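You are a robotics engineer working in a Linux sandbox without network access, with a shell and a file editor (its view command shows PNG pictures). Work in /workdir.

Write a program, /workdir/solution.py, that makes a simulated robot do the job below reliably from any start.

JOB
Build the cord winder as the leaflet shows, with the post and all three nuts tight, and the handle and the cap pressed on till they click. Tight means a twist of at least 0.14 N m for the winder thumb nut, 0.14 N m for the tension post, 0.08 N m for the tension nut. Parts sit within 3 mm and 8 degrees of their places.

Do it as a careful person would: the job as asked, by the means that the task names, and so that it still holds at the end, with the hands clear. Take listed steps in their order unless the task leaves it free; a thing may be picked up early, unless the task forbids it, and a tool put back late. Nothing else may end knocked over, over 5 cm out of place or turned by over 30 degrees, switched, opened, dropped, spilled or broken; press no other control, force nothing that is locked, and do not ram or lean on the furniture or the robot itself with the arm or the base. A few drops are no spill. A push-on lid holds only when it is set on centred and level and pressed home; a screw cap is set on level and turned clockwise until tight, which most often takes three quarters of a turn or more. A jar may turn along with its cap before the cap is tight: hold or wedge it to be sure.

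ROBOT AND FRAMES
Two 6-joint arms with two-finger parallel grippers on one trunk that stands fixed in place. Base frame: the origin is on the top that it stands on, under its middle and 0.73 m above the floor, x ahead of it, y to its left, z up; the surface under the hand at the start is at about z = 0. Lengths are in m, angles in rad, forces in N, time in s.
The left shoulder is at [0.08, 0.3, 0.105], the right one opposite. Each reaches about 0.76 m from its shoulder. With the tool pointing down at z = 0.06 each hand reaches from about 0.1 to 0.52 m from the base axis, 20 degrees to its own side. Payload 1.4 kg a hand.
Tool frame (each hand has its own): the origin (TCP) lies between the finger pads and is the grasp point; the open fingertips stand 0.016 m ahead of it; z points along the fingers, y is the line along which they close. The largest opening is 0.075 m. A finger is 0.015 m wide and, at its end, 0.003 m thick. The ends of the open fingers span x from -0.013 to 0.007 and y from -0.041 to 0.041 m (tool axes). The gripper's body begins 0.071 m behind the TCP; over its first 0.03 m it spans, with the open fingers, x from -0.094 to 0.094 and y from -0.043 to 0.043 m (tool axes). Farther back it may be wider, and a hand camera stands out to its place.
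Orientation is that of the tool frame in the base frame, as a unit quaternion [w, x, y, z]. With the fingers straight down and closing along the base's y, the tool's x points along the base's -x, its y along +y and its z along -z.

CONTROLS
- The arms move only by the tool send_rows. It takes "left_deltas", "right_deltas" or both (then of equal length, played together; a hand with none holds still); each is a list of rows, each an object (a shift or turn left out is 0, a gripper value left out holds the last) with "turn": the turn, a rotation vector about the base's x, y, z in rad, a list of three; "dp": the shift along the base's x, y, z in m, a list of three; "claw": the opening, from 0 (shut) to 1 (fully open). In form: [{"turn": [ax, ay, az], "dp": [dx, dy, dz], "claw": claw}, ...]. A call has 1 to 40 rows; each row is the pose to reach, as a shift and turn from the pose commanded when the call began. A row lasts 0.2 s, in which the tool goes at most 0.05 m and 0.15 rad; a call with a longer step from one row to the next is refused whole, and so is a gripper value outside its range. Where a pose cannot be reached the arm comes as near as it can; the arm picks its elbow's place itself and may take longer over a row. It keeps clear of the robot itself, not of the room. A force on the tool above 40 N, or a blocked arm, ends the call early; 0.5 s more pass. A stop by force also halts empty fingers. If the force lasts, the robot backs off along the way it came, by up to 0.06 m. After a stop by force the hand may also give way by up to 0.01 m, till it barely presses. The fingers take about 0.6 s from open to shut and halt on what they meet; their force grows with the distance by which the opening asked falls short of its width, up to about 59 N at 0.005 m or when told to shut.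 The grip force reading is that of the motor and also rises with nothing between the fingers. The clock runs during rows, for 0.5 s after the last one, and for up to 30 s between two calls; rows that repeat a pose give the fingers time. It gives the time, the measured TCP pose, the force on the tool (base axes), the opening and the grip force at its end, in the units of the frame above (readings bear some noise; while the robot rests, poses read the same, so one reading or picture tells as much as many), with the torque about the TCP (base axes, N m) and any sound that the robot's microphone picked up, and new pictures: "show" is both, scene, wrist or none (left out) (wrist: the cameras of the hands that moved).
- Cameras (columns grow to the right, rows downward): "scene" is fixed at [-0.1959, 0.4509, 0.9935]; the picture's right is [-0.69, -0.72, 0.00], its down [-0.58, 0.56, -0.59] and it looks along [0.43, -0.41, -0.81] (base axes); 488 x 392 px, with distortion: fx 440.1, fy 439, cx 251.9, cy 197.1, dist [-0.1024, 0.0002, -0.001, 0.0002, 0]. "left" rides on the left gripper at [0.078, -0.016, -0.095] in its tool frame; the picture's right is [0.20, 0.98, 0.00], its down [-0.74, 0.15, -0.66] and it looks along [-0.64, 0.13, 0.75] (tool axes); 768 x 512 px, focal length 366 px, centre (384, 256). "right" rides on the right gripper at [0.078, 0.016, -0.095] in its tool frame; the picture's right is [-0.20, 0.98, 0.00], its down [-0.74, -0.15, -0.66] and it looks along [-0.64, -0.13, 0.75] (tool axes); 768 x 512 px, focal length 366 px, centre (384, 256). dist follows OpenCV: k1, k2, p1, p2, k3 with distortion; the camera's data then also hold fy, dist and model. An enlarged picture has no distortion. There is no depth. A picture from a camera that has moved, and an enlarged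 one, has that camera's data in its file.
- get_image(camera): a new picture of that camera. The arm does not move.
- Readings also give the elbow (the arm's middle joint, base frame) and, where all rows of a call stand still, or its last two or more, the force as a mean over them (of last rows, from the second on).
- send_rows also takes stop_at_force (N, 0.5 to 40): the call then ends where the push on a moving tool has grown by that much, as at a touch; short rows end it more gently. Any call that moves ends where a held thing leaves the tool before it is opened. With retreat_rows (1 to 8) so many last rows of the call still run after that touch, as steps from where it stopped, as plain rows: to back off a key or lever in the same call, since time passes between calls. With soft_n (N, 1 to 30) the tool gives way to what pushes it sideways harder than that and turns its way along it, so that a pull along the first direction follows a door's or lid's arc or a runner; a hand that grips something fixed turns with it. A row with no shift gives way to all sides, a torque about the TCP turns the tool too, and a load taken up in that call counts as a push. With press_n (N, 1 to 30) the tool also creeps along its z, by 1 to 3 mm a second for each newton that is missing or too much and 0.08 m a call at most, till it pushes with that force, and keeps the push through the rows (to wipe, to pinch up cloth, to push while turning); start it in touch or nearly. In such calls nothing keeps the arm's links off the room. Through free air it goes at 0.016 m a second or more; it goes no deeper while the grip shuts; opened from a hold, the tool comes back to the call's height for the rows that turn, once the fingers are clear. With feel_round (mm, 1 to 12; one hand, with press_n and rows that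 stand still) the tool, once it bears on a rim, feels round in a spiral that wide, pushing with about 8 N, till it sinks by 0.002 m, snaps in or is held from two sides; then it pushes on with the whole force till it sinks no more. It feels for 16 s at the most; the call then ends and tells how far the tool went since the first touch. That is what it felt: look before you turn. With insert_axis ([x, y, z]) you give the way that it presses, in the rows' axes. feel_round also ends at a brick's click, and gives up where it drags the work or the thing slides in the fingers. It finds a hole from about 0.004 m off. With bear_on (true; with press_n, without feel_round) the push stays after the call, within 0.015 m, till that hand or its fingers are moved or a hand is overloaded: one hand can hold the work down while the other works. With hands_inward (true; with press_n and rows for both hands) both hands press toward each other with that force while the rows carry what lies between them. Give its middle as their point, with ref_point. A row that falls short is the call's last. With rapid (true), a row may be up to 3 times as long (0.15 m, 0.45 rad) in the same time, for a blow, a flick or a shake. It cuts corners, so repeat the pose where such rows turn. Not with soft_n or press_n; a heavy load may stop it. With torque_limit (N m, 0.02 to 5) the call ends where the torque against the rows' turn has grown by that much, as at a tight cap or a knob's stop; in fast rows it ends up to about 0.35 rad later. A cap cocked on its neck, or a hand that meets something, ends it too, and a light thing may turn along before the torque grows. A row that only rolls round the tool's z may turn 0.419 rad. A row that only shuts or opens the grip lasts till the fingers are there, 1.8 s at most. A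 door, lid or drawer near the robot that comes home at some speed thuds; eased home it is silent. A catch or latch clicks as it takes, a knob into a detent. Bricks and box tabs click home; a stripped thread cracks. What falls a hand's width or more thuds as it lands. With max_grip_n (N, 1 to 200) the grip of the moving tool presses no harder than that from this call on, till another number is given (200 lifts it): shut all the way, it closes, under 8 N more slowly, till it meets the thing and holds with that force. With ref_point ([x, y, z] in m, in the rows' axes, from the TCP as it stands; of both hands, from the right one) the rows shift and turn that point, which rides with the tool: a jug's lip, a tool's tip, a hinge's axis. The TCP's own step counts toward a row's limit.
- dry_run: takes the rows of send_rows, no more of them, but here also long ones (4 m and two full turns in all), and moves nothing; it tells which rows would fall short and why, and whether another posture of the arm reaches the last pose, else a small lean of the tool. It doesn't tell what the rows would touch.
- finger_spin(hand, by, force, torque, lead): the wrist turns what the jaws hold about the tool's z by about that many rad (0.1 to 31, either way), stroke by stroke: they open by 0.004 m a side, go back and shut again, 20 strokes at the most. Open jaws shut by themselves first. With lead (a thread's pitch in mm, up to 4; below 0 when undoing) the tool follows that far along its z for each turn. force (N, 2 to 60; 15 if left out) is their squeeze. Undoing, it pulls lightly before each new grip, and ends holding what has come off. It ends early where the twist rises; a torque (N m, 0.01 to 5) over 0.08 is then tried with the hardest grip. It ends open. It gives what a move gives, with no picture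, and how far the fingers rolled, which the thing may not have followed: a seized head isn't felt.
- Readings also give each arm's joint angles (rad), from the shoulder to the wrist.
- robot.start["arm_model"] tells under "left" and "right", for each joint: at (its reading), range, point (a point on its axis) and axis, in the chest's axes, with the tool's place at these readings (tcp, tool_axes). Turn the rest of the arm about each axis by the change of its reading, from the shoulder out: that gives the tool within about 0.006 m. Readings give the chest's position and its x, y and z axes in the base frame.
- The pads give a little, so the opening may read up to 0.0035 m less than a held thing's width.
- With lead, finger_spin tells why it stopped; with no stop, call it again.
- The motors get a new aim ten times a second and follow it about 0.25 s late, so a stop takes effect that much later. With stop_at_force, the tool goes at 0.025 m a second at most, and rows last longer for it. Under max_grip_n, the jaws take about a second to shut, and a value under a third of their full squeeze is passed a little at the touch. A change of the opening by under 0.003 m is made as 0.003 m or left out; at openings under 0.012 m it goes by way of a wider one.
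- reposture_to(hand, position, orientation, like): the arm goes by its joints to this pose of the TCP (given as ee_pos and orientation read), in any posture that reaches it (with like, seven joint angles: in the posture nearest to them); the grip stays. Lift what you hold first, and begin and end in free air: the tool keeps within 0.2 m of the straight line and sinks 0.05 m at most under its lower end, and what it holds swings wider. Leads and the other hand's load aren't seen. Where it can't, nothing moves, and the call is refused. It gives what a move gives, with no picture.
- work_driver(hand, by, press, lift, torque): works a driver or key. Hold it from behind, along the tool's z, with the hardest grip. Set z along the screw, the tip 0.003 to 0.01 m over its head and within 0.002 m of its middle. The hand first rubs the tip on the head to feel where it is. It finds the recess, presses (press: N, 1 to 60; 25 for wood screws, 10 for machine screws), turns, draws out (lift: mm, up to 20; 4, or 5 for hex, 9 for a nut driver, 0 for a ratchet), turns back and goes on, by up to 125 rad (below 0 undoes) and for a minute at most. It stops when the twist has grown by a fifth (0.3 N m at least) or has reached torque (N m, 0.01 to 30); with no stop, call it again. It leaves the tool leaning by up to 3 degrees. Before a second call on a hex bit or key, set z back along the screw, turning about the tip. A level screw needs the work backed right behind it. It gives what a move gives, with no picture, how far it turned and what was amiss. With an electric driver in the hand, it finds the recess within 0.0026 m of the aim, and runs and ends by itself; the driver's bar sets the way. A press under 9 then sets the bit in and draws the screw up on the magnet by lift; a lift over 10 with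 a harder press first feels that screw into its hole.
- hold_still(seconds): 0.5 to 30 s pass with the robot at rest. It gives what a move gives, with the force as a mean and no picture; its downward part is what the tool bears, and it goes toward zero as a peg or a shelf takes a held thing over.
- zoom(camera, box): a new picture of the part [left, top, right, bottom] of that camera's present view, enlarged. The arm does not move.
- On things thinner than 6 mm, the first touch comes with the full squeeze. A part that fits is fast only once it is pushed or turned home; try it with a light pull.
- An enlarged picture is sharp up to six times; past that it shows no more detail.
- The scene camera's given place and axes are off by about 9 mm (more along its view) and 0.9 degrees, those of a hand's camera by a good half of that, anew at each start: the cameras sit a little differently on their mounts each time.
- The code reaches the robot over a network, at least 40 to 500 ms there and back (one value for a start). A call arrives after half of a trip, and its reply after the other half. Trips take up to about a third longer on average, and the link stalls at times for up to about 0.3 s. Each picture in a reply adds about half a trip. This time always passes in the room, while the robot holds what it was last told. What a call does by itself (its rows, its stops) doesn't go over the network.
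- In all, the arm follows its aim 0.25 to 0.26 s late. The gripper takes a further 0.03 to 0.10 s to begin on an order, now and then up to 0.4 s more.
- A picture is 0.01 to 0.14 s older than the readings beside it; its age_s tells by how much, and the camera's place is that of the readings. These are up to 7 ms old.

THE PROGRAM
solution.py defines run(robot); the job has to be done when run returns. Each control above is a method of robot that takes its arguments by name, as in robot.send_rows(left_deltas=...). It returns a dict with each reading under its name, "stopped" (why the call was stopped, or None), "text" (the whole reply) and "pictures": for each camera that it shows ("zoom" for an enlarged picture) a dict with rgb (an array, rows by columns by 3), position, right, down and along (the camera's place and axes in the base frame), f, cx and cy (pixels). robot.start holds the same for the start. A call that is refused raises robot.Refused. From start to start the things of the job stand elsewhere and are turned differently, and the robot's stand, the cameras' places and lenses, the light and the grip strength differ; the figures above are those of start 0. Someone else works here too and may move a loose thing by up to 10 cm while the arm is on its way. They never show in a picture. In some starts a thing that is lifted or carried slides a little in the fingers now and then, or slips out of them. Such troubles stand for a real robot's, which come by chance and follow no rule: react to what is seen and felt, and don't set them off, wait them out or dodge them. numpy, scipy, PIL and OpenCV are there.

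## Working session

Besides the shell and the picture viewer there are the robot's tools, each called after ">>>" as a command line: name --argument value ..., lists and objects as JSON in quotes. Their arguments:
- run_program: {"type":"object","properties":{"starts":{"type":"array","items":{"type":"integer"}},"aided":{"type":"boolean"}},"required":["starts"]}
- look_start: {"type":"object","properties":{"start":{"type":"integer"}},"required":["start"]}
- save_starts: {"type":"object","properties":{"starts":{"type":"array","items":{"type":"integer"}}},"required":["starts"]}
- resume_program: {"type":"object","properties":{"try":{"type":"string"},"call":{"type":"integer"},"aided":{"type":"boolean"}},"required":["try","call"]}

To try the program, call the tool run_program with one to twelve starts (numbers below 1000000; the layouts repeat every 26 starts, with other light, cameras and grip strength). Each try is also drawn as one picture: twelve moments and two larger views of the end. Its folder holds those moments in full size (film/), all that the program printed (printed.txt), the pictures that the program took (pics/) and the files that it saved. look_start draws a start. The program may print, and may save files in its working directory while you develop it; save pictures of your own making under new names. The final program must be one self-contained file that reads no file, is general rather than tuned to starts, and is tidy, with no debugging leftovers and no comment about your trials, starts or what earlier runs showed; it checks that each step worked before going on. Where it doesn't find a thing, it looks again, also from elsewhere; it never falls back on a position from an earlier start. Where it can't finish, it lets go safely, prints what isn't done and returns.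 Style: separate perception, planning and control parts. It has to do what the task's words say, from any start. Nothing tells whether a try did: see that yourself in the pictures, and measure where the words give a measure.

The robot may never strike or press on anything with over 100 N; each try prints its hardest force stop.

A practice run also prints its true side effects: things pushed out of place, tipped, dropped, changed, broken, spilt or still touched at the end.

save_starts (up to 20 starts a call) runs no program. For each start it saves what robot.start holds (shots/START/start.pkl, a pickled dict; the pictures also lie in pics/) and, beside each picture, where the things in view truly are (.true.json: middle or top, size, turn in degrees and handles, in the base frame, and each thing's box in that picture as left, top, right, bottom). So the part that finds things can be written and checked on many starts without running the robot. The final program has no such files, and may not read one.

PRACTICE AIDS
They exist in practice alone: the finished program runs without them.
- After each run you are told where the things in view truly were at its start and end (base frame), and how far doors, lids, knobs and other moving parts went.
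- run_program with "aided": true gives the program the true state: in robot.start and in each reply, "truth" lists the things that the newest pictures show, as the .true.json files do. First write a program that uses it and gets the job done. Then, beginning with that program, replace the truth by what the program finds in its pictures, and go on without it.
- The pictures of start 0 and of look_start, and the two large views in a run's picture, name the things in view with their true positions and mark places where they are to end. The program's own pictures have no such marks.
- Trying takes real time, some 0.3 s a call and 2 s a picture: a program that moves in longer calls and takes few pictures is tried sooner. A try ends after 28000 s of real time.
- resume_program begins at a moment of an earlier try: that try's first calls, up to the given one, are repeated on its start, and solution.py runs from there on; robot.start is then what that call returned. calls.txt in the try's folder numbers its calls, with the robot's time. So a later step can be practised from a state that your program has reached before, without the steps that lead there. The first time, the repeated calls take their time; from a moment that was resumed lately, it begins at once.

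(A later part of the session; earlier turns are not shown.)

```bash
cd /workdir && cat src/d_picture.py src/e_calibration.py
```

```text
# ======================================================================================
# Perception: pictures and fitting shapes to them
# ======================================================================================

class Picture:
    """A pinhole picture with its colour gradients."""

    CHANNELS = np.array([[0.33, 0.34, 0.33], [1.0, -1.0, 0.0], [0.4, 0.4, -0.8]], np.float32)

    TONES = np.array([[0.33, 0.34, 0.33], [1.0, -1.0, 0.0], [0.5, 0.5, -1.0]], np.float32)

    def __init__(self, data):
        self.rgb = data["rgb"]
        self.height, self.width = self.rgb.shape[:2]
        self.f, self.centre = data["f"], np.array([data["cx"], data["cy"]]) - 0.5
        axes = np.array([data["right"], data["down"], data["along"]]).T
        self.read_pose = pose(data["position"], Rotation.from_matrix(axes).as_matrix())
        self._gradients, self._maps = {}, None

    def window(self, middle, half_width, scale):
        """A square cut-out, rescaled; what lies outside the picture repeats its border."""
        part = copy.copy(self)
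        side = int(2 * half_width * scale) + 1
        corner = np.asarray(middle) - half_width
        source = self.rgb if scale > 0.7 else cv2.GaussianBlur(self.rgb, (0, 0), 0.4 / scale)
        part.rgb = cv2.warpAffine(source, np.c_[np.eye(2), -corner] * scale, (side, side), borderMode=cv2.BORDER_REPLICATE)
        part.height = part.width = side
        part.f, part.centre = self.f * scale, (self.centre - corner) * scale
        part._gradients, part._maps = {}, None
        return part

    def project(self, points):
        return self.f * points[..., :2] / np.maximum(points[..., 2:], 1e-3) + self.centre

    def rays(self, pixels):
        flat = (np.asarray(pixels, float) - self.centre) / self.f
        return np.concatenate([flat, np.ones_like(flat[..., :1])], -1)

    def contains(self, pixels, border=0):
        return ((pixels >= border) & (pixels <= np.array([self.width, self.height]) - 1 - border)).all(-1)

    def paint(self, mask, mesh, T):
        """Fill in the mesh's outline."""
        seen = apply(T, mesh.vertices)
        quads = mesh.quads[mesh.facing(inv(T)[:3, 3])]
        corners = np.round(np.clip(self.project(seen), -2e4, 2e4) * 4).astype(np.int32)
        for quad in quads[(seen[quads, 2] > 0.005).all(1)]:
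            cv2.fillConvexPoly(mask, corners[quad], 1, shift=2)
        return mask

    def tones(self):
        """Lightness, redness and warmth of each pixel, as logarithms."""
        return cv2.transform(np.log(cv2.GaussianBlur(self.rgb.astype(np.float32), (0, 0), 0.8) + 5), self.TONES)

    def gradients(self, blur):
        """The gradients of brightness and two colour differences along columns and rows, in units of the grain."""
        if blur not in self._gradients:
            channels = cv2.transform(self.rgb.astype(np.float32), self.CHANNELS)
            smooth = cv2.GaussianBlur(channels, (0, 0), blur)
            dx, dy = (cv2.Sobel(smooth, cv2.CV_32F, *order, scale=1 / 8) for order in ((1, 0), (0, 1)))
            grain = np.median(np.abs(dx[::4, ::4]), axis=(0, 1)) * 1.5 + 0.15 / blur
            self._gradients[blur] = dx / grain, dy / grain
        return self._gradients[blur]

    def edge_maps(self):
        """For eight directions of the normal, how surely each pixel lies on such an edge."""
        if self._maps is None:
            dx, dy = self.gradients(1.0)
            xx, xy, yy = (dx * dx).sum(-1), (dx * dy).sum(-1), (dy * dy).sum(-1)
            sure = (xx + yy) / (xx + yy + 25) / (xx + yy + 1e-6)
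            self._maps = [sure * np.maximum((xx - yy) * np.float32(np.cos(a)) + 2 * xy * np.float32(np.sin(a)), 0) ** 2
                          / (xx + yy + 1e-6) for a in np.arange(8) * np.pi / 4]
        return self._maps

    def edge_strength(self, pixels, normals, blur):
        """How strong an edge with the given normal is at each of the pixels (rows: normals)."""
        dx, dy = (sample(g, pixels) for g in self.gradients(blur))
        nx, ny = normals.astype(np.float32).T[:, :, None, None]
        across = np.sqrt(((dx * nx + dy * ny) ** 2).sum(-1))
        along = np.sqrt(((dx * ny - dy * nx) ** 2).sum(-1))
        return np.maximum(across - along, 0)


def sample(image, pixels):
    pixels = np.ascontiguousarray(pixels, np.float32)
    flat = pixels.ndim == 2
    values = cv2.remap(image, pixels[None] if flat else pixels, None, cv2.INTER_LINEAR, borderMode=cv2.BORDER_REPLICATE)
    return values[0] if flat else values


def direction_bins(normals):
    return np.round(azimuth(normals) * 8 / np.pi).astype(int) % 8


class Edges:
    """The edge points of a mesh that a picture should show; poses are in the camera's axes."""

    def __init__(self, picture, mesh, T, others=(), count=400):
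        eye = inv(T)[:3, 3]
        points, directions, contour = mesh.edge_points(eye, count)
        seen = apply(T, points)
        keep = ~mesh.hides(eye, points)
        self.unhidden = max(keep.sum(), 1)
        keep &= (seen[:, 2] > 0.02) & picture.contains(picture.project(seen), 3)
        for other, place in others:
            back = inv(place)
            keep[keep] = ~other.hides(back[:3, 3], apply(back, seen[keep]))
        self.keep = keep
        self.picture, self.mesh = picture, mesh
        self.points, self.directions, self.contour = points[keep], directions[keep], contour[keep]

    def __len__(self):
        return len(self.points)

    def drawn(self, T):
        """Pixels, and normals that point away from the front face."""
        seen = apply(T, self.points)
        pixels = self.picture.project(seen)
        tangent = unit(self.picture.project(seen + 1e-4 * self.directions @ T[:3, :3].T) - pixels)
        return pixels, np.c_[-tangent[:, 1], tangent[:, 0]]

    def jacobian(self, T, normals):
        """How each point moves along its normal with a step of the pose."""
        seen = apply(T, self.points)
        pull = np.c_[normals, -np.einsum("ij,ij->i", normals, seen[:, :2]) / seen[:, 2]] * self.picture.f / seen[:, 2:]
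        return np.hstack([pull, np.cross(seen - T[:3, 3], pull)])

    def search(self, T, reach):
        """For each point the offset to the likeliest edge along its normal, and how sure that edge is."""
        pixels, normals = self.drawn(T)
        blur = 1.0 if reach < 7 else 1.6
        spacing = max(0.5, reach / 16)
        steps = np.arange(-reach - spacing, reach + 1.5 * spacing, spacing)
        strength = self.picture.edge_strength(pixels[:, None] + steps[:, None] * normals[:, None], normals, blur)
        before, middle, after = strength[:, :-2], strength[:, 1:-1], strength[:, 2:]
        merit = (middle > before) * (middle >= after) * np.log1p((middle / 3) ** 2) * np.exp(-1.5 * (steps[1:-1] / reach) ** 2)
        rows, best = np.arange(len(pixels)), merit.argmax(1)
        before, middle, after = before[rows, best], middle[rows, best], after[rows, best]
        offsets = steps[1 + best] + spacing * np.clip(0.5 * (after - before) / np.maximum(2 * middle - before - after, 1e-6), -0.5, 0.5)
        sureness = (merit[rows, best] > 0) * middle ** 3 / (middle ** 3 + 4 ** 3)
        return offsets, sureness, normals


class Fit:
    """A mesh's pose in the camera's axes, with the information that the picture gave and the share of edges found."""

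    def __init__(self, T, information, support, visible):
        self.pose, self.information, self.support, self.visible = T, information, support, visible


def fit_edges(picture, mesh, T, prior, spread, others=(), reaches=(10, 6, 4, 2.5, 2), count=400):
    """Refine the pose T. The prior pose holds with the covariance spread (of a step of six numbers)."""
    firmness = np.linalg.inv(spread)
    edges = None
    for turn, reach in enumerate(reaches):
        if turn % 2 == 0:
            edges = Edges(picture, mesh, T, others, count)
        if len(edges) < 8:
            return Fit(T, np.zeros((6, 6)), 0.0, 0.0)
        offsets, sureness, normals = edges.search(T, reach)
        J = edges.jacobian(T, normals)
        scale, away, step = max(0.3 * reach, 0.6), difference(T, prior), np.zeros(6)
        worth = min(1.0, 40 / len(edges)) / scale ** 2
        for _ in range(5):
            agreement = sureness / (1 + ((offsets - J @ step) / scale) ** 2) ** 1.5
            information = (J.T * agreement) @ J * worth
            step = np.linalg.solve(information + firmness, J.T @ (agreement * offsets) * worth - firmness @ away)
        T = nudged(T, step)
    support = (sureness * (np.abs(offsets - J @ step) < 1.2)).mean()
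    return Fit(T, information, support, len(edges) / edges.unhidden)


def slide_search(picture, mesh, T, radius, others=(), count=160):
    """Slide the mesh's edges over the picture by up to radius pixels. Gives the best score and its pose."""
    edges = Edges(picture, mesh, T, others, count)
    if len(edges) < 12:
        return 0.0, T
    pixels, normals = edges.drawn(T)
    maps, side = picture.edge_maps(), 2 * radius + 1
    score = np.zeros((side, side), np.float32)
    for (u, v), k in zip(np.round(pixels).astype(int) - radius, direction_bins(normals)):
        patch = maps[k][max(v, 0):v + side, max(u, 0):u + side]
        score[max(-v, 0):, max(-u, 0):][:patch.shape[0], :patch.shape[1]] += patch
    _, best, _, place = cv2.minMaxLoc(score)
    middle = apply(T, mesh.centre)
    aim = picture.rays(picture.project(middle) + np.array(place) - radius)
    return best / len(edges), turned(T, swing_between(middle, aim), about=np.zeros(3))


# ======================================================================================
# Perception: where the hands truly are
# ======================================================================================

class TrueArm:
    """The true hand and camera of one arm for given readings.

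    Its errors: six joint offsets, six amounts of play, four of sag, a step of the base and a step of the hand."""

    PLAY = np.array([3.3, 1.2, 1.2, 1.2, 1.2, 1.2]) * 1e-3
    SPREAD = np.r_[[1.8 * DEG] * 6, [1.2e-3] * 6, [0.5 * DEG] * 4,
                   [3 * MM] * 3, [0.7 * DEG] * 3, [2.5 * MM] * 3, [0.8 * DEG] * 3]

    def __init__(self, side, start):
        self.side, self.kinematics = side, Kinematics(side, start)
        read_hand = self.kinematics.forward(self.kinematics.from_reply(start))
        self.mount = self.read_mount = inv(read_hand) @ Picture(start["pictures"][side]).read_pose
        self.set_errors(np.zeros(len(self.SPREAD)))

    def set_errors(self, errors):
        self.errors = errors
        self.offsets, self.play, self.sag = errors[:6], self.PLAY + errors[6:12], errors[12:16]
        self.base = shifted(turned(np.eye(4), errors[19:22], self.kinematics.origin), errors[16:19])
        self.tool = nudged(np.eye(4), errors[22:])

    @staticmethod
    def loads(q):
        """Rough shares of the arm's weight on the shoulder, elbow, pitch and swing joints."""
        fore = q[..., 1] + q[..., 2]
        return np.stack([np.sin(q[..., 1]) + np.cos(fore) - 1, np.cos(fore) - 1,
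                         np.sin(fore + q[..., 3]), np.sin(q[..., 4])], -1)

    def bend(self, q, lag=0.0):
        """True less read joint angles; lag tells, from -1 to 1, at which end of its play each joint is."""
        bend = np.zeros(q.shape) + self.offsets + self.play * lag
        bend[..., 1:5] += self.sag * self.loads(q)
        return bend

    def links(self, q, lag=0.0):
        return self.base @ self.kinematics.links(q + self.bend(q, lag))

    def hand(self, q, lag=0.0):
        return self.links(q, lag)[..., 5, :, :] @ self.kinematics.TOOL @ self.tool

    def camera(self, q, lag=0.0):
        return self.hand(q, lag) @ self.mount

    def solve(self, T):
        """The readings at which the hand truly has the poses T."""
        q = self.kinematics.inverse(inv(self.base) @ T @ inv(self.tool))
        return q - self.bend(q - self.offsets)

    def sensitivity(self, q, lag, point):
        """The step of a point that rides with the hand for a change of each error; the first six are the joints'."""
        joints = self.kinematics.jacobian(q + self.bend(q, lag), apply(inv(self.base), point))
        joints = np.kron(np.eye(2), self.base[:3, :3]) @ joints
        hand = self.hand(q, lag)
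        return np.hstack([joints, joints * lag, joints[:, 1:5] * self.loads(q), carry(point - self.kinematics.origin),
                          carry(point - hand[:3, 3]) @ np.kron(np.eye(2), hand[:3, :3])])


class Calibration:
    """Both arms' errors and the plate's place, from sightings of the plate and of things that lie level."""

    JOINT_NOISE, STEP_NOISE = 1.2e-3, spread_of(0.25 * MM, 1e-3)

    def __init__(self, start):
        self.arms = {side: TrueArm(side, start) for side in ("right", "left")}
        count = len(TrueArm.SPREAD)
        self.slots = {side: slice(3 + i * count, 3 + (i + 1) * count) for i, side in enumerate(self.arms)}
        self.firmness = np.diag(np.r_[1.0, 1.0, 1.0, TrueArm.SPREAD, TrueArm.SPREAD] ** -2.0)
        self.state, self.covariance = np.zeros(3 + 2 * count), np.linalg.inv(self.firmness)
        self.plate, self.sightings = None, []

    def add(self, view, fit, level=None):
        """Take in a sighting: of the plate, or of a thing whose frame lies level at that height."""
        if self.plate is None:
            first = view.camera @ fit.pose
            self.state[:3] = *first[:2, 3], azimuth(first[:3, 0])
        self.sightings.append((view.side, view.q, view.lag, fit, level))
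        for _ in range(2):
            self.improve()

    def improve(self):
        normal, pull = self.firmness.copy(), -self.firmness @ np.r_[0, 0, 0, self.state[3:]]
        for side, q, lag, fit, level in self.sightings:
            camera = self.arms[side].camera(q, lag)
            seen = camera @ fit.pose
            place = upright(*self.state[:2], 0, self.state[2]) if level is None else upright(*seen[:2, 3], level, azimuth(seen[:3, 0]))
            J, noise = self.linearised(side, q, lag, seen[:3, 3])
            information = in_axes(camera[:3, :3], fit.information)
            weight = np.linalg.solve(np.eye(6) + information @ noise, information)
            if level is not None:
                free = weight[:, [0, 1, 5]]
                weight = weight - free @ np.linalg.solve(free[[0, 1, 5]] + np.eye(3), free.T)
                J[:, :3] = 0
            miss = difference(seen, place)
            if len(self.sightings) > 1:
                leeway = np.linalg.solve(np.eye(6) + weight @ J @ self.covariance @ J.T, weight)
                weight = weight / (1 + miss @ leeway @ miss / 30)
            normal += J.T @ weight @ J
            pull -= J.T @ weight @ miss
        self.covariance = np.linalg.inv(normal)
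        self.state = self.state + self.covariance @ pull
        self.plate = upright(*self.state[:2], 0, self.state[2])
        for side, arm in self.arms.items():
            arm.set_errors(self.state[self.slots[side]])

    def linearised(self, side, q, lag, point):
        """How a point seen by a hand moves against the plate with the state, and what no state explains."""
        J = np.zeros((6, len(self.state)))
        J[:, self.slots[side]] = sensitivity = self.arms[side].sensitivity(q, lag, point)
        if self.plate is not None or self.sightings:
            J[:, :3] = -carry(point - [*self.state[:2], 0])[:, [0, 1, 5]]
        return J, sensitivity[:, :6] @ sensitivity[:, :6].T * self.JOINT_NOISE ** 2 + self.STEP_NOISE

    def doubt(self, view, point):
        """The covariance, in the camera's axes, of the pose in which a thing at the point will be seen."""
        J, noise = self.linearised(view.side, view.q, view.lag, point)
        return in_axes(view.camera[:3, :3].T, J @ self.covariance @ J.T + noise)


class View:
    """A wide picture from a hand, with the readings at which it was taken."""

    def __init__(self, true_arm, q, lag, gap, picture):
        self.arm, self.side, self.q, self.lag, self.gap, self.picture = true_arm, true_arm.side, q, lag, gap, picture
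        self.fingers, self.palm = finger_mesh(gap, self.side), palm_mesh(gap, self.side)

    @property
    def camera(self):
        return self.arm.camera(self.q, self.lag)

    @property
    def hand_parts(self):
        """The meshes of the hand with their poses in the camera's axes."""
        return [(mesh, inv(self.arm.mount)) for mesh in (self.fingers, self.palm)]

    def hand_mask(self, picture, border):
        mask = np.zeros((picture.height, picture.width), np.uint8)
        for mesh, T in self.hand_parts:
            picture.paint(mask, mesh, T)
        return cv2.dilate(mask, np.ones((2 * border + 1,) * 2)) > 0

    def from_above(self, image, grid, z=0.0):
        """An image of this view's size, laid on the level z; zero where it does not reach."""
        camera = inv(self.camera)
        K = np.array([[self.picture.f, 0, self.picture.centre[0]], [0, self.picture.f, self.picture.centre[1]], [0, 0, 1]])
        H = K @ np.c_[camera[:3, 1] * grid.pitch, camera[:3, 0] * grid.pitch, apply(camera, [*grid.corner, z])]
        laid = cv2.warpPerspective(image, H, grid.shape[::-1], flags=cv2.INTER_LINEAR | cv2.WARP_INVERSE_MAP)
        laid[grid.x * camera[2, 0] + grid.y * camera[2, 1] + z * camera[2, 2] + camera[2, 3] < 0.05] = 0
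        return laid

    def pixels(self, points):
        return self.picture.project(apply(inv(self.camera), points))

    def on_level(self, pixels, z):
        camera = self.camera
        rays = self.picture.rays(pixels) @ camera[:3, :3].T
        return camera[:3, 3] + rays * (z - camera[2, 3]) / np.minimum(rays[..., 2:], -1e-3)


def fit_mount(views):
    """Where a camera sits on its hand, from the fingers' edges in several of its views."""
    prior, spread = inv(views[0].arm.read_mount), spread_of([4 * MM, 4 * MM, 9 * MM], 0.5 * DEG)
    hinge = carry(prior[:3, 3])
    spread = hinge @ spread @ hinge.T

    def refit(view, T, reaches):
        return fit_edges(view.picture, view.fingers, T, prior, spread, [(view.palm, T)], reaches)

    shifts = lattice(*(np.arange(-span, span + 0.1, pitch) * MM for span, pitch in ((12, 1), (12, 1), (27, 2))))
    guesses = []
    for view in views:
        edges = Edges(view.picture, view.fingers, prior, [(view.palm, prior)], 120)
        pixels = view.picture.project(apply(prior, edges.points) + shifts[:, None])
        maps = [cv2.blur(cv2.dilate(m, np.ones((3, 3))), (5, 5)) for m in view.picture.edge_maps()]
        score = sum(sample(maps[k], pixels[:, i]) for i, k in enumerate(direction_bins(edges.drawn(prior)[1])))
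        guesses += [refit(view, shifted(prior, shifts[i]), (8, 6, 4, 2.5)).pose for i in np.argsort(-score)[[0, 4]]]
    best = max(guesses, key=lambda T: sum(refit(view, T, (2,)).support for view in views))
    fits = [refit(view, best, (5, 3, 2, 2)) for view in views]
    information = sum(fit.information for fit in fits) + np.linalg.inv(spread)
    pull = sum((fit.information + np.linalg.inv(spread) / len(fits)) @ difference(fit.pose, best) for fit in fits)
    return inv(nudged(best, np.linalg.solve(information, pull))), np.mean([fit.support for fit in fits])
```

```bash
cd /workdir && cat src/f_finding.py tools/dev.py tools/useexp.sh tools/hdr.py tools/surv.py tools/shapes.py
```

```text
# ======================================================================================
# Perception: finding the fixtures and the parts
# ======================================================================================

SEARCH_GRID = Grid(5 * MM)


def tone_slopes(view, weights, z):
    """Seen from above, which way a mix of the tones rises at each cell, with a length of at most one."""
    clear = ~view.hand_mask(view.picture, 8)
    tone = view.from_above(cv2.blur(view.picture.tones() @ np.float32(weights), (3, 3)), SEARCH_GRID, z)
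    known = cv2.erode(view.from_above(clear.astype(np.float32), SEARCH_GRID, z), np.ones((5, 5))) > 0.99
    slopes = np.array(np.gradient(cv2.GaussianBlur(tone, (0, 0), 1.2)))
    return slopes / np.sqrt((slopes ** 2).sum(0) + 0.02 ** 2) * known, known


def outline_search(views, sides, weights, z, yaws, count):
    """The likeliest level poses of a thing whose sides, each two ends and a weight, have more of a tone to their left."""
    slopes, known = (sum(part) for part in zip(*(tone_slopes(view, weights, z) for view in views)))
    slopes = (slopes / np.maximum(known, 1)).astype(np.float32)
    points = np.vstack([np.linspace(a, b, int(np.linalg.norm(np.subtract(b, a)) / 2)) * MM for a, b, _ in sides])
    lefts = np.vstack([np.tile(weight * unit([a[1] - b[1], b[0] - a[0]]), (int(np.linalg.norm(np.subtract(b, a)) / 2), 1))
                       for a, b, weight in sides])
    half = int(np.linalg.norm(points, axis=1).max() / SEARCH_GRID.pitch) + 2
    found = []
    for yaw in yaws:
        R = rot(yaw * EZ)[:2, :2]
        kernels = np.zeros((2 * half + 1, 2 * half + 1, 2), np.float32)
        np.add.at(kernels, tuple(np.round(points @ R.T / SEARCH_GRID.pitch).astype(int).T + half), lefts @ R.T)
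        score = sum(cv2.filter2D(slopes[i], -1, kernels[..., i], borderType=cv2.BORDER_CONSTANT) for i in range(2))
        cell = np.unravel_index(score.argmax(), score.shape)
        found.append((score[cell] / len(points), upright(SEARCH_GRID.x[cell], SEARCH_GRID.y[cell], 0, yaw)))
    return sorted(found, key=lambda item: -item[0])[:count]


def box_sides(half_x, half_y):
    corners = [(half_x, half_y), (-half_x, half_y), (-half_x, -half_y), (half_x, -half_y)]
    return [(corners[i - 1], corners[i], 1) for i in range(4)]


def fit_in_view(view, mesh, place, spread, reaches, picture=None, others=(), count=400):
    """Fit a mesh that is thought to be at a place in the world; spread is in the camera's axes."""
    T = inv(view.camera) @ place
    return fit_edges(picture or view.picture, mesh, T, T, spread, [*view.hand_parts, *others], reaches, count)


def find_plate(view):
    """The plate's fit in a view whose pose may be off by some degrees, or None."""
    spread = in_axes(view.camera[:3, :3].T, spread_of(20 * MM, 4 * DEG))
    middle = pose([-PLATE.centre[0], 0, 0])
    places = outline_search([view], box_sides(142.7, 47.9), [0, 0, -1], PLATE_TOP * MM, np.arange(0, 180, 4) * DEG, 2)
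    fits = [fit_in_view(view, PLATE, place @ upright(0, 0, 0, turn) @ middle, spread, (16, 12, 8, 5, 3, 2, 2), count=600)
            for score, place in places for turn in (0, np.pi) if score > 0.2]
    return max((fit for fit in fits if fit.support > 0.55 and fit.visible > 0.5),
               key=lambda fit: fit.support * fit.visible, default=None)


def sight_plate(calibration, view, others=()):
    """Improve the calibration with the plate's edges in a view. Tells whether they were found."""
    plate = calibration.plate
    doubt = None if plate is None else calibration.doubt(view, plate[:3, 3])
    if doubt is None or np.trace(doubt[:3, :3]) > (9 * MM) ** 2:
        fit = find_plate(view)
        if fit is not None and plate is not None:
            miss = difference(fit.pose, inv(view.camera) @ plate)
            fit = fit if miss @ np.linalg.solve(doubt + spread_of(4 * MM, DEG), miss) < 40 else None
    else:
        pixels = 3 * np.sqrt(np.trace(doubt[:2, :2])) * view.picture.f / np.linalg.norm(plate[:3, 3] - view.camera[:3, 3])
        reaches = np.geomspace(np.clip(pixels, 5, 18), 2, 5)
        fit = fit_in_view(view, PLATE, plate, 9 * doubt, reaches, others=others, count=800)
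    if fit is None or fit.support < 0.5 or fit.visible < 0.15:
        return False
    calibration.add(view, fit)
    return True
# development helpers (not part of the solution)
import glob, pickle, time, os, sys
def load_src(g, upto=None):
    for f in sorted(glob.glob('/workdir/src/*.py')):
        if upto and os.path.basename(f)[0]>upto: break
        exec(compile(open(f).read(), f, 'exec'), g)
class Recorder:
    def __init__(s, robot):
        s._r=robot; s.start=robot.start; s.Refused=robot.Refused; s._f=open('log.pkl','wb'); s._t=time.time(); s._n=0
        s._dump('start',{},robot.start)
    def _dump(s,name,kw,r):
        d={k:v for k,v in r.items() if k!='pictures'}
        d['pictures']={c:{k:v for k,v in p.items() if k!='rgb'} for c,p in r.get('pictures',{}).items()}
        pickle.dump((s._n,name,kw,d,time.time()-s._t),s._f); s._f.flush(); s._n+=1
    def note(s,tag,**kw):
        pickle.dump((s._n-1,'note:'+tag,kw,{},time.time()-s._t),s._f); s._f.flush()
    def __getattr__(s,name):
        fn=getattr(s._r,name)
        def call(**kw):
            try: r=fn(**kw)
            except s.Refused as e:
                s._dump(name,kw,{'text':'REFUSED '+str(e)}); raise
            s._dump(name,kw,r); return r
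        return call
def read_log(run):
    out=[]; f=open(run+'/log.pkl','rb')
    while True:
        try: out.append(pickle.load(f))
        except EOFError: return out
def pic_files(run):
    """(call index, camera) -> png file, by order."""
    L=read_log(run); out={}
    for cam in ('left','right','scene','zoom'):
        files=sorted(glob.glob(run+f'/pics/*_{cam}.png'),key=lambda f:int(os.path.basename(f).split('_')[0]))
        calls=[n for n,name,kw,r,t in L if cam in r.get('pictures',{})]
        if len(files)!=len(calls): print('picture count differs',cam,len(files),len(calls))
        for n,f in zip(calls,files): out[n,cam]=f
    return out
def load_pic(run,n,cam,L=None,F=None):
    import cv2
    L=L or read_log(run); F=F or pic_files(run)
    r=next(r for m,name,kw,r,t in L if m==n and not name.startswith('note'))
    p=dict(r['pictures'][cam]); p['rgb']=cv2.imread(F[n,cam])[:,:,::-1].copy()
    return p
#!/bin/bash
cat > /workdir/solution.py <<F
import sys; sys.path.insert(0,'/workdir/tools')
import dev; dev.load_src(globals())
F
cat "$@" >> /workdir/solution.py
import sys,time,pickle,json,glob,os; sys.path.insert(0,'/workdir/tools')
import dev,viz; dev.load_src(globals())
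np.set_printoptions(precision=2,suppress=True,linewidth=170)
U6=np.array([1e3]*3+[1/DEG]*3)
exec(open('/workdir/tools/pfit.py').read()); exec(open('/workdir/tools/shapes.py').read())
def load_views(s,run='007'):
    run=f'/workdir/runs/{run}_start{s}'; L=dev.read_log(run); F=dev.pic_files(run)
    start=dict(L[0][3]); start['pictures']={c:dev.load_pic(run,0,c,L,F) for c in('left','right')}
    cal=Calibration(start); V=[]; truth={}
    qp={sd:a.kinematics.from_reply(start) for sd,a in cal.arms.items()}; lag={sd:np.zeros(6) for sd in qp}
    for n,name,kw,r,t in L:
        if 'left_ee_pos' in r:
            for sd,a in cal.arms.items():
                q=a.kinematics.from_reply(r); lag[sd]=np.clip(lag[sd]-(q-qp[sd])/TrueArm.PLAY,-1,1); qp[sd]=q
                if sd in r.get('pictures',{}):
                    v=View(a,q,lag[sd],r[sd+'_finger_gap'],Picture(dev.load_pic(run,n,sd,L,F))); v.n=n; v.tiles=lambda n=n:[dev.load_pic(run,n+i,'zoom',L,F) for i in(1,2,3,4)]; V.append(v)
        tr=r.get('truth')
        if tr:
            for th in (tr if isinstance(tr,list) else sum(tr.values(),[])): truth[th['name'],tuple(th['centre'])]=th
    return cal,V,list(truth.values())
def load_cal(s):
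    cal,V,truth=load_views(s); st,cov,sg,mounts=pickle.load(open('/workdir/v/cals.pkl','rb'))[s]
    cal.state,cal.covariance=st,cov; cal.plate=upright(*st[:2],0,st[2])
    cal.sightings=[(a,b,c,Fit(d['pose'],d['information'],d['support'],d['visible']),e) for a,b,c,d,e in sg]
    for sd,a in cal.arms.items(): a.mount=mounts[sd]; a.set_errors(st[cal.slots[sd]])
    return cal,V,truth
NAMES={'crank wheel':'crank','idler gear':'idler','reel pinion':'pinion','drive flange':'dflange','reel core':'core','top flange':'tflange','tension disc':'disc','tension spring':'spring','cord guide':'guide','winder thumb nut':'nut','idler cap':'cap','crank handle':'handle','tension post':'post','tension nut':'tnut'}
def mirrored(S,side): return [(L*[1,-1,1])[:,::-1] for L in S] if side=='left' else S
def fingers(p,arg):
    gap,side=arg; g=NS(p); S=[]
    def level(z,yo,yb):
        a=(16-z)/(16-g.zt); yi=g.yi1*a; xb=g.xb0+(g.xb1-g.xb0)*a
        return [(g.xf,yi,z),(g.xf,yo,z),(xb,yb,z),(xb,yi,z)]
    for s,(t0,zk,yk,zu,yu,yt) in ((1,(g.t0,g.zk,g.yk,g.zu,g.yu,g.yt)),(-1,(g.t0b,g.zkb,g.ykb,g.zub,g.yub,g.ytb))):
        L=np.array([level(g.zt,yt,yt),level(zu,yu,yu),level(zk,yk,yk),level(g.tip,t0,t0)])
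        L=np.concatenate([np.broadcast_to(L[:1].mean(1,keepdims=True),(1,4,3)),L,np.broadcast_to(L[-1:].mean(1,keepdims=True),(1,4,3))])+[0,gap*500,0]
        S.append(L if s>0 else (L*[1,-1,1])[:,::-1])
    return Mesh(*mirrored(S,side))
def body(gap,side):
    return Mesh(*mirrored([prism(rounded_box(-90,5,-gap*500-26,-gap*500+37),-75,-59),prism(rounded_box(-90,-6,-45,45),-100,-66)],side))
def nominal_mount(d,side):
    k=Kinematics(side,d); q=k.from_reading(d[side+'_joint angles']); return inv(k.forward(q))@Picture(d['pictures'][side]).read_pose
P0=dict(x0=-160,x1=127,w=47,h=14,rc=8,bx0=-149,bx1=116,by=36,bw=6.7,bh=1.2,cx=-101,ix=-40.5,cw=15.5,iw=10,rw=9.5,wh=15,sr=5,tr=3,cs=54,ct=66,is_=34,it=43,rs=85,rt=97,px=62,pr=3,sx=106,sw=3,sl=6.5)
def plate(p,a=0):
    g=NS(p)
    S=[prism(rounded_box(g.x0,g.x1,-g.w,g.w,g.rc),0,g.h),cylinder(g.pr,g.h-1,g.h+.02,16,(g.px,0)),prism(rounded_box(g.sx-g.sw,g.sx+g.sw,-g.sl,g.sl),g.h-1,g.h+.02)]
    for x in(g.bx0,g.bx1):
        for y in(-g.by,g.by): S+=[cylinder(g.bw,g.h-1,g.h+g.bh,20,(x,y))]
    for x,w,s,t in((g.cx,g.cw,g.cs,g.ct),(g.ix,g.iw,g.is_,g.it),(0,g.rw,g.rs,g.rt)):
        S+=[cylinder(w,g.h-1,g.wh,24,(x,0)),lathe([(0,g.wh-.5),(g.sr,g.wh-.5),(g.sr,s),(g.tr,s+.5),(g.tr,t),(0,t)],16,(x,0))]
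    return Mesh(*S)
def teeth(g,n,r):
    global TOOTH
    TOOTH=[(g.t0,g.w0),(0,g.w1),(g.t2,g.w2)]; return gear_outline(n,r)
TP=dict(t0=-3.2,w0=2.3,w1=1.8,t2=2,w2=.8)
def tube(ri,ro,z0,z1,n=32): return lathe([(ri,z0),(ro,z0),(ro,z1),(ri,z1)],n)
def hexr(af,n=36): return af/2/np.cos(wrap(np.arange(n)*2*np.pi/n,np.pi/3))
def rings(prof,n=36,centre=(0,0)): return np.array([ring(r,z,n,centre) for r,z in prof])
def stadium(x0,x1,r,n=9):
    a=np.linspace(-np.pi/2,np.pi/2,n); return np.vstack([np.c_[x1+r*np.cos(a),r*np.sin(a)],[[x0,r],[x0,-r]]])
def swap(L): return L[...,[2,1,0]][:,::-1]
SH={
'idler':(dict(TP,h=10,rh=10,H=20,rb=5.2),'H',lambda g:[prism(teeth(g,20,25),0,g.h),tube(g.rb,g.rh,g.h-.5,g.H)]),
'crank':(dict(TP,h=10,rh=12,H=38,rb=5.2,za=32,wa=9,xa=50,rp=3,Hp=62),'Hp',lambda g:[prism(teeth(g,28,35),0,g.h),tube(g.rb,g.rh,g.h-.5,g.H),prism(stadium(7,g.xa,g.wa),g.za,g.H-.01),cylinder(g.rp,g.H-1,g.Hp,16,(g.xa,0))]),
'pinion':(dict(TP,h=10,rc=11,hc=12,af=16,hh=18,rt=7.5,H=70,rb=5.2),'H',lambda g:[prism(teeth(g,12,15),0,g.h),cylinder(g.rc,g.h-.5,g.hc),lathe([(0,g.h),(g.af/1.732,g.h),(g.af/1.732,g.hh),(0,g.hh)],6),tube(g.rb,g.rt,g.h,g.H,24)]),
'dflange':(dict(R=28,h=5,rh=13.5,H=12,af=16.5),'R',lambda g:[rings([(hexr(g.af),0),(g.R,0),(g.R,g.h),(g.rh,g.h),(g.rh,g.H),(hexr(g.af),g.H)])]),
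'core':(dict(R=16.8,ri=14.3,H=44),'H',lambda g:[tube(g.ri,g.R,0,g.H)]),
'tflange':(dict(R=28,h=7,rh=13.5,H=12,rb=7.8),'R H rh',lambda g:[lathe([(g.rb,0),(g.rh,0),(g.rh,g.h),(g.R,g.h),(g.R,g.H),(g.rb,g.H)],40)]),
'nut':(dict(R=11.8,h=4,rh=7,H=14,rb=3.2),'H rh R',lambda g:[lathe([(g.rb,0),(g.rh,0),(g.rh,g.h),(g.R,g.h),(g.R,g.H),(g.rb,g.H)])]),
'tnut':(dict(R=9.8,h=4,rh=6,H=13,rb=3.2),'H rh R',lambda g:[lathe([(g.rb,0),(g.rh,0),(g.rh,g.h),(g.R,g.h),(g.R,g.H),(g.rb,g.H)])]),
'cap':(dict(R=9,h=9.7,rt=7.7,H=11),'R',lambda g:[lathe([(0,0),(g.R,0),(g.R,g.h),(g.rt,g.H),(0,g.H)])]),
'disc1':(dict(R=14,t=.6,rf=8.5,H=4.5,rb=3.3),'R',lambda g:[lathe([(g.rb,g.H-1),(g.rf,g.H-1),(g.R,0),(g.R,g.t),(g.rf,g.H),(g.rb,g.H)])]),
'disc2':(dict(R=14,t=.6,rf=8.5,H=4.5,rb=3.3,zf=1),'R H',lambda g:[lathe([(g.rb,0),(g.rf,0),(g.R,g.H-g.t),(g.R,g.H),(g.rf,g.zf),(g.rb,g.zf)])]),
'post':(dict(r0=2.9,z1=7,R=8.8,z2=37,r2=7,z3=43,r3=2.9,H=70),'H',lambda g:[lathe([(0,0),(g.r0,0),(g.r0,g.z1),(g.R,g.z1),(g.R,g.z2),(g.r2,g.z2),(g.r2,g.z3),(g.r3,g.z3),(g.r3,g.H),(0,g.H)],24)]),
'guide':(dict(t=4,w=9,z0=12,zc=48,re=5),'z0',lambda g:[swap(prism(stadium(g.z0,g.zc,g.w),-g.t,g.t)),swap(cylinder(g.re,-g.t-.3,g.t+.3,16,(g.zc,0)))]),
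}
```

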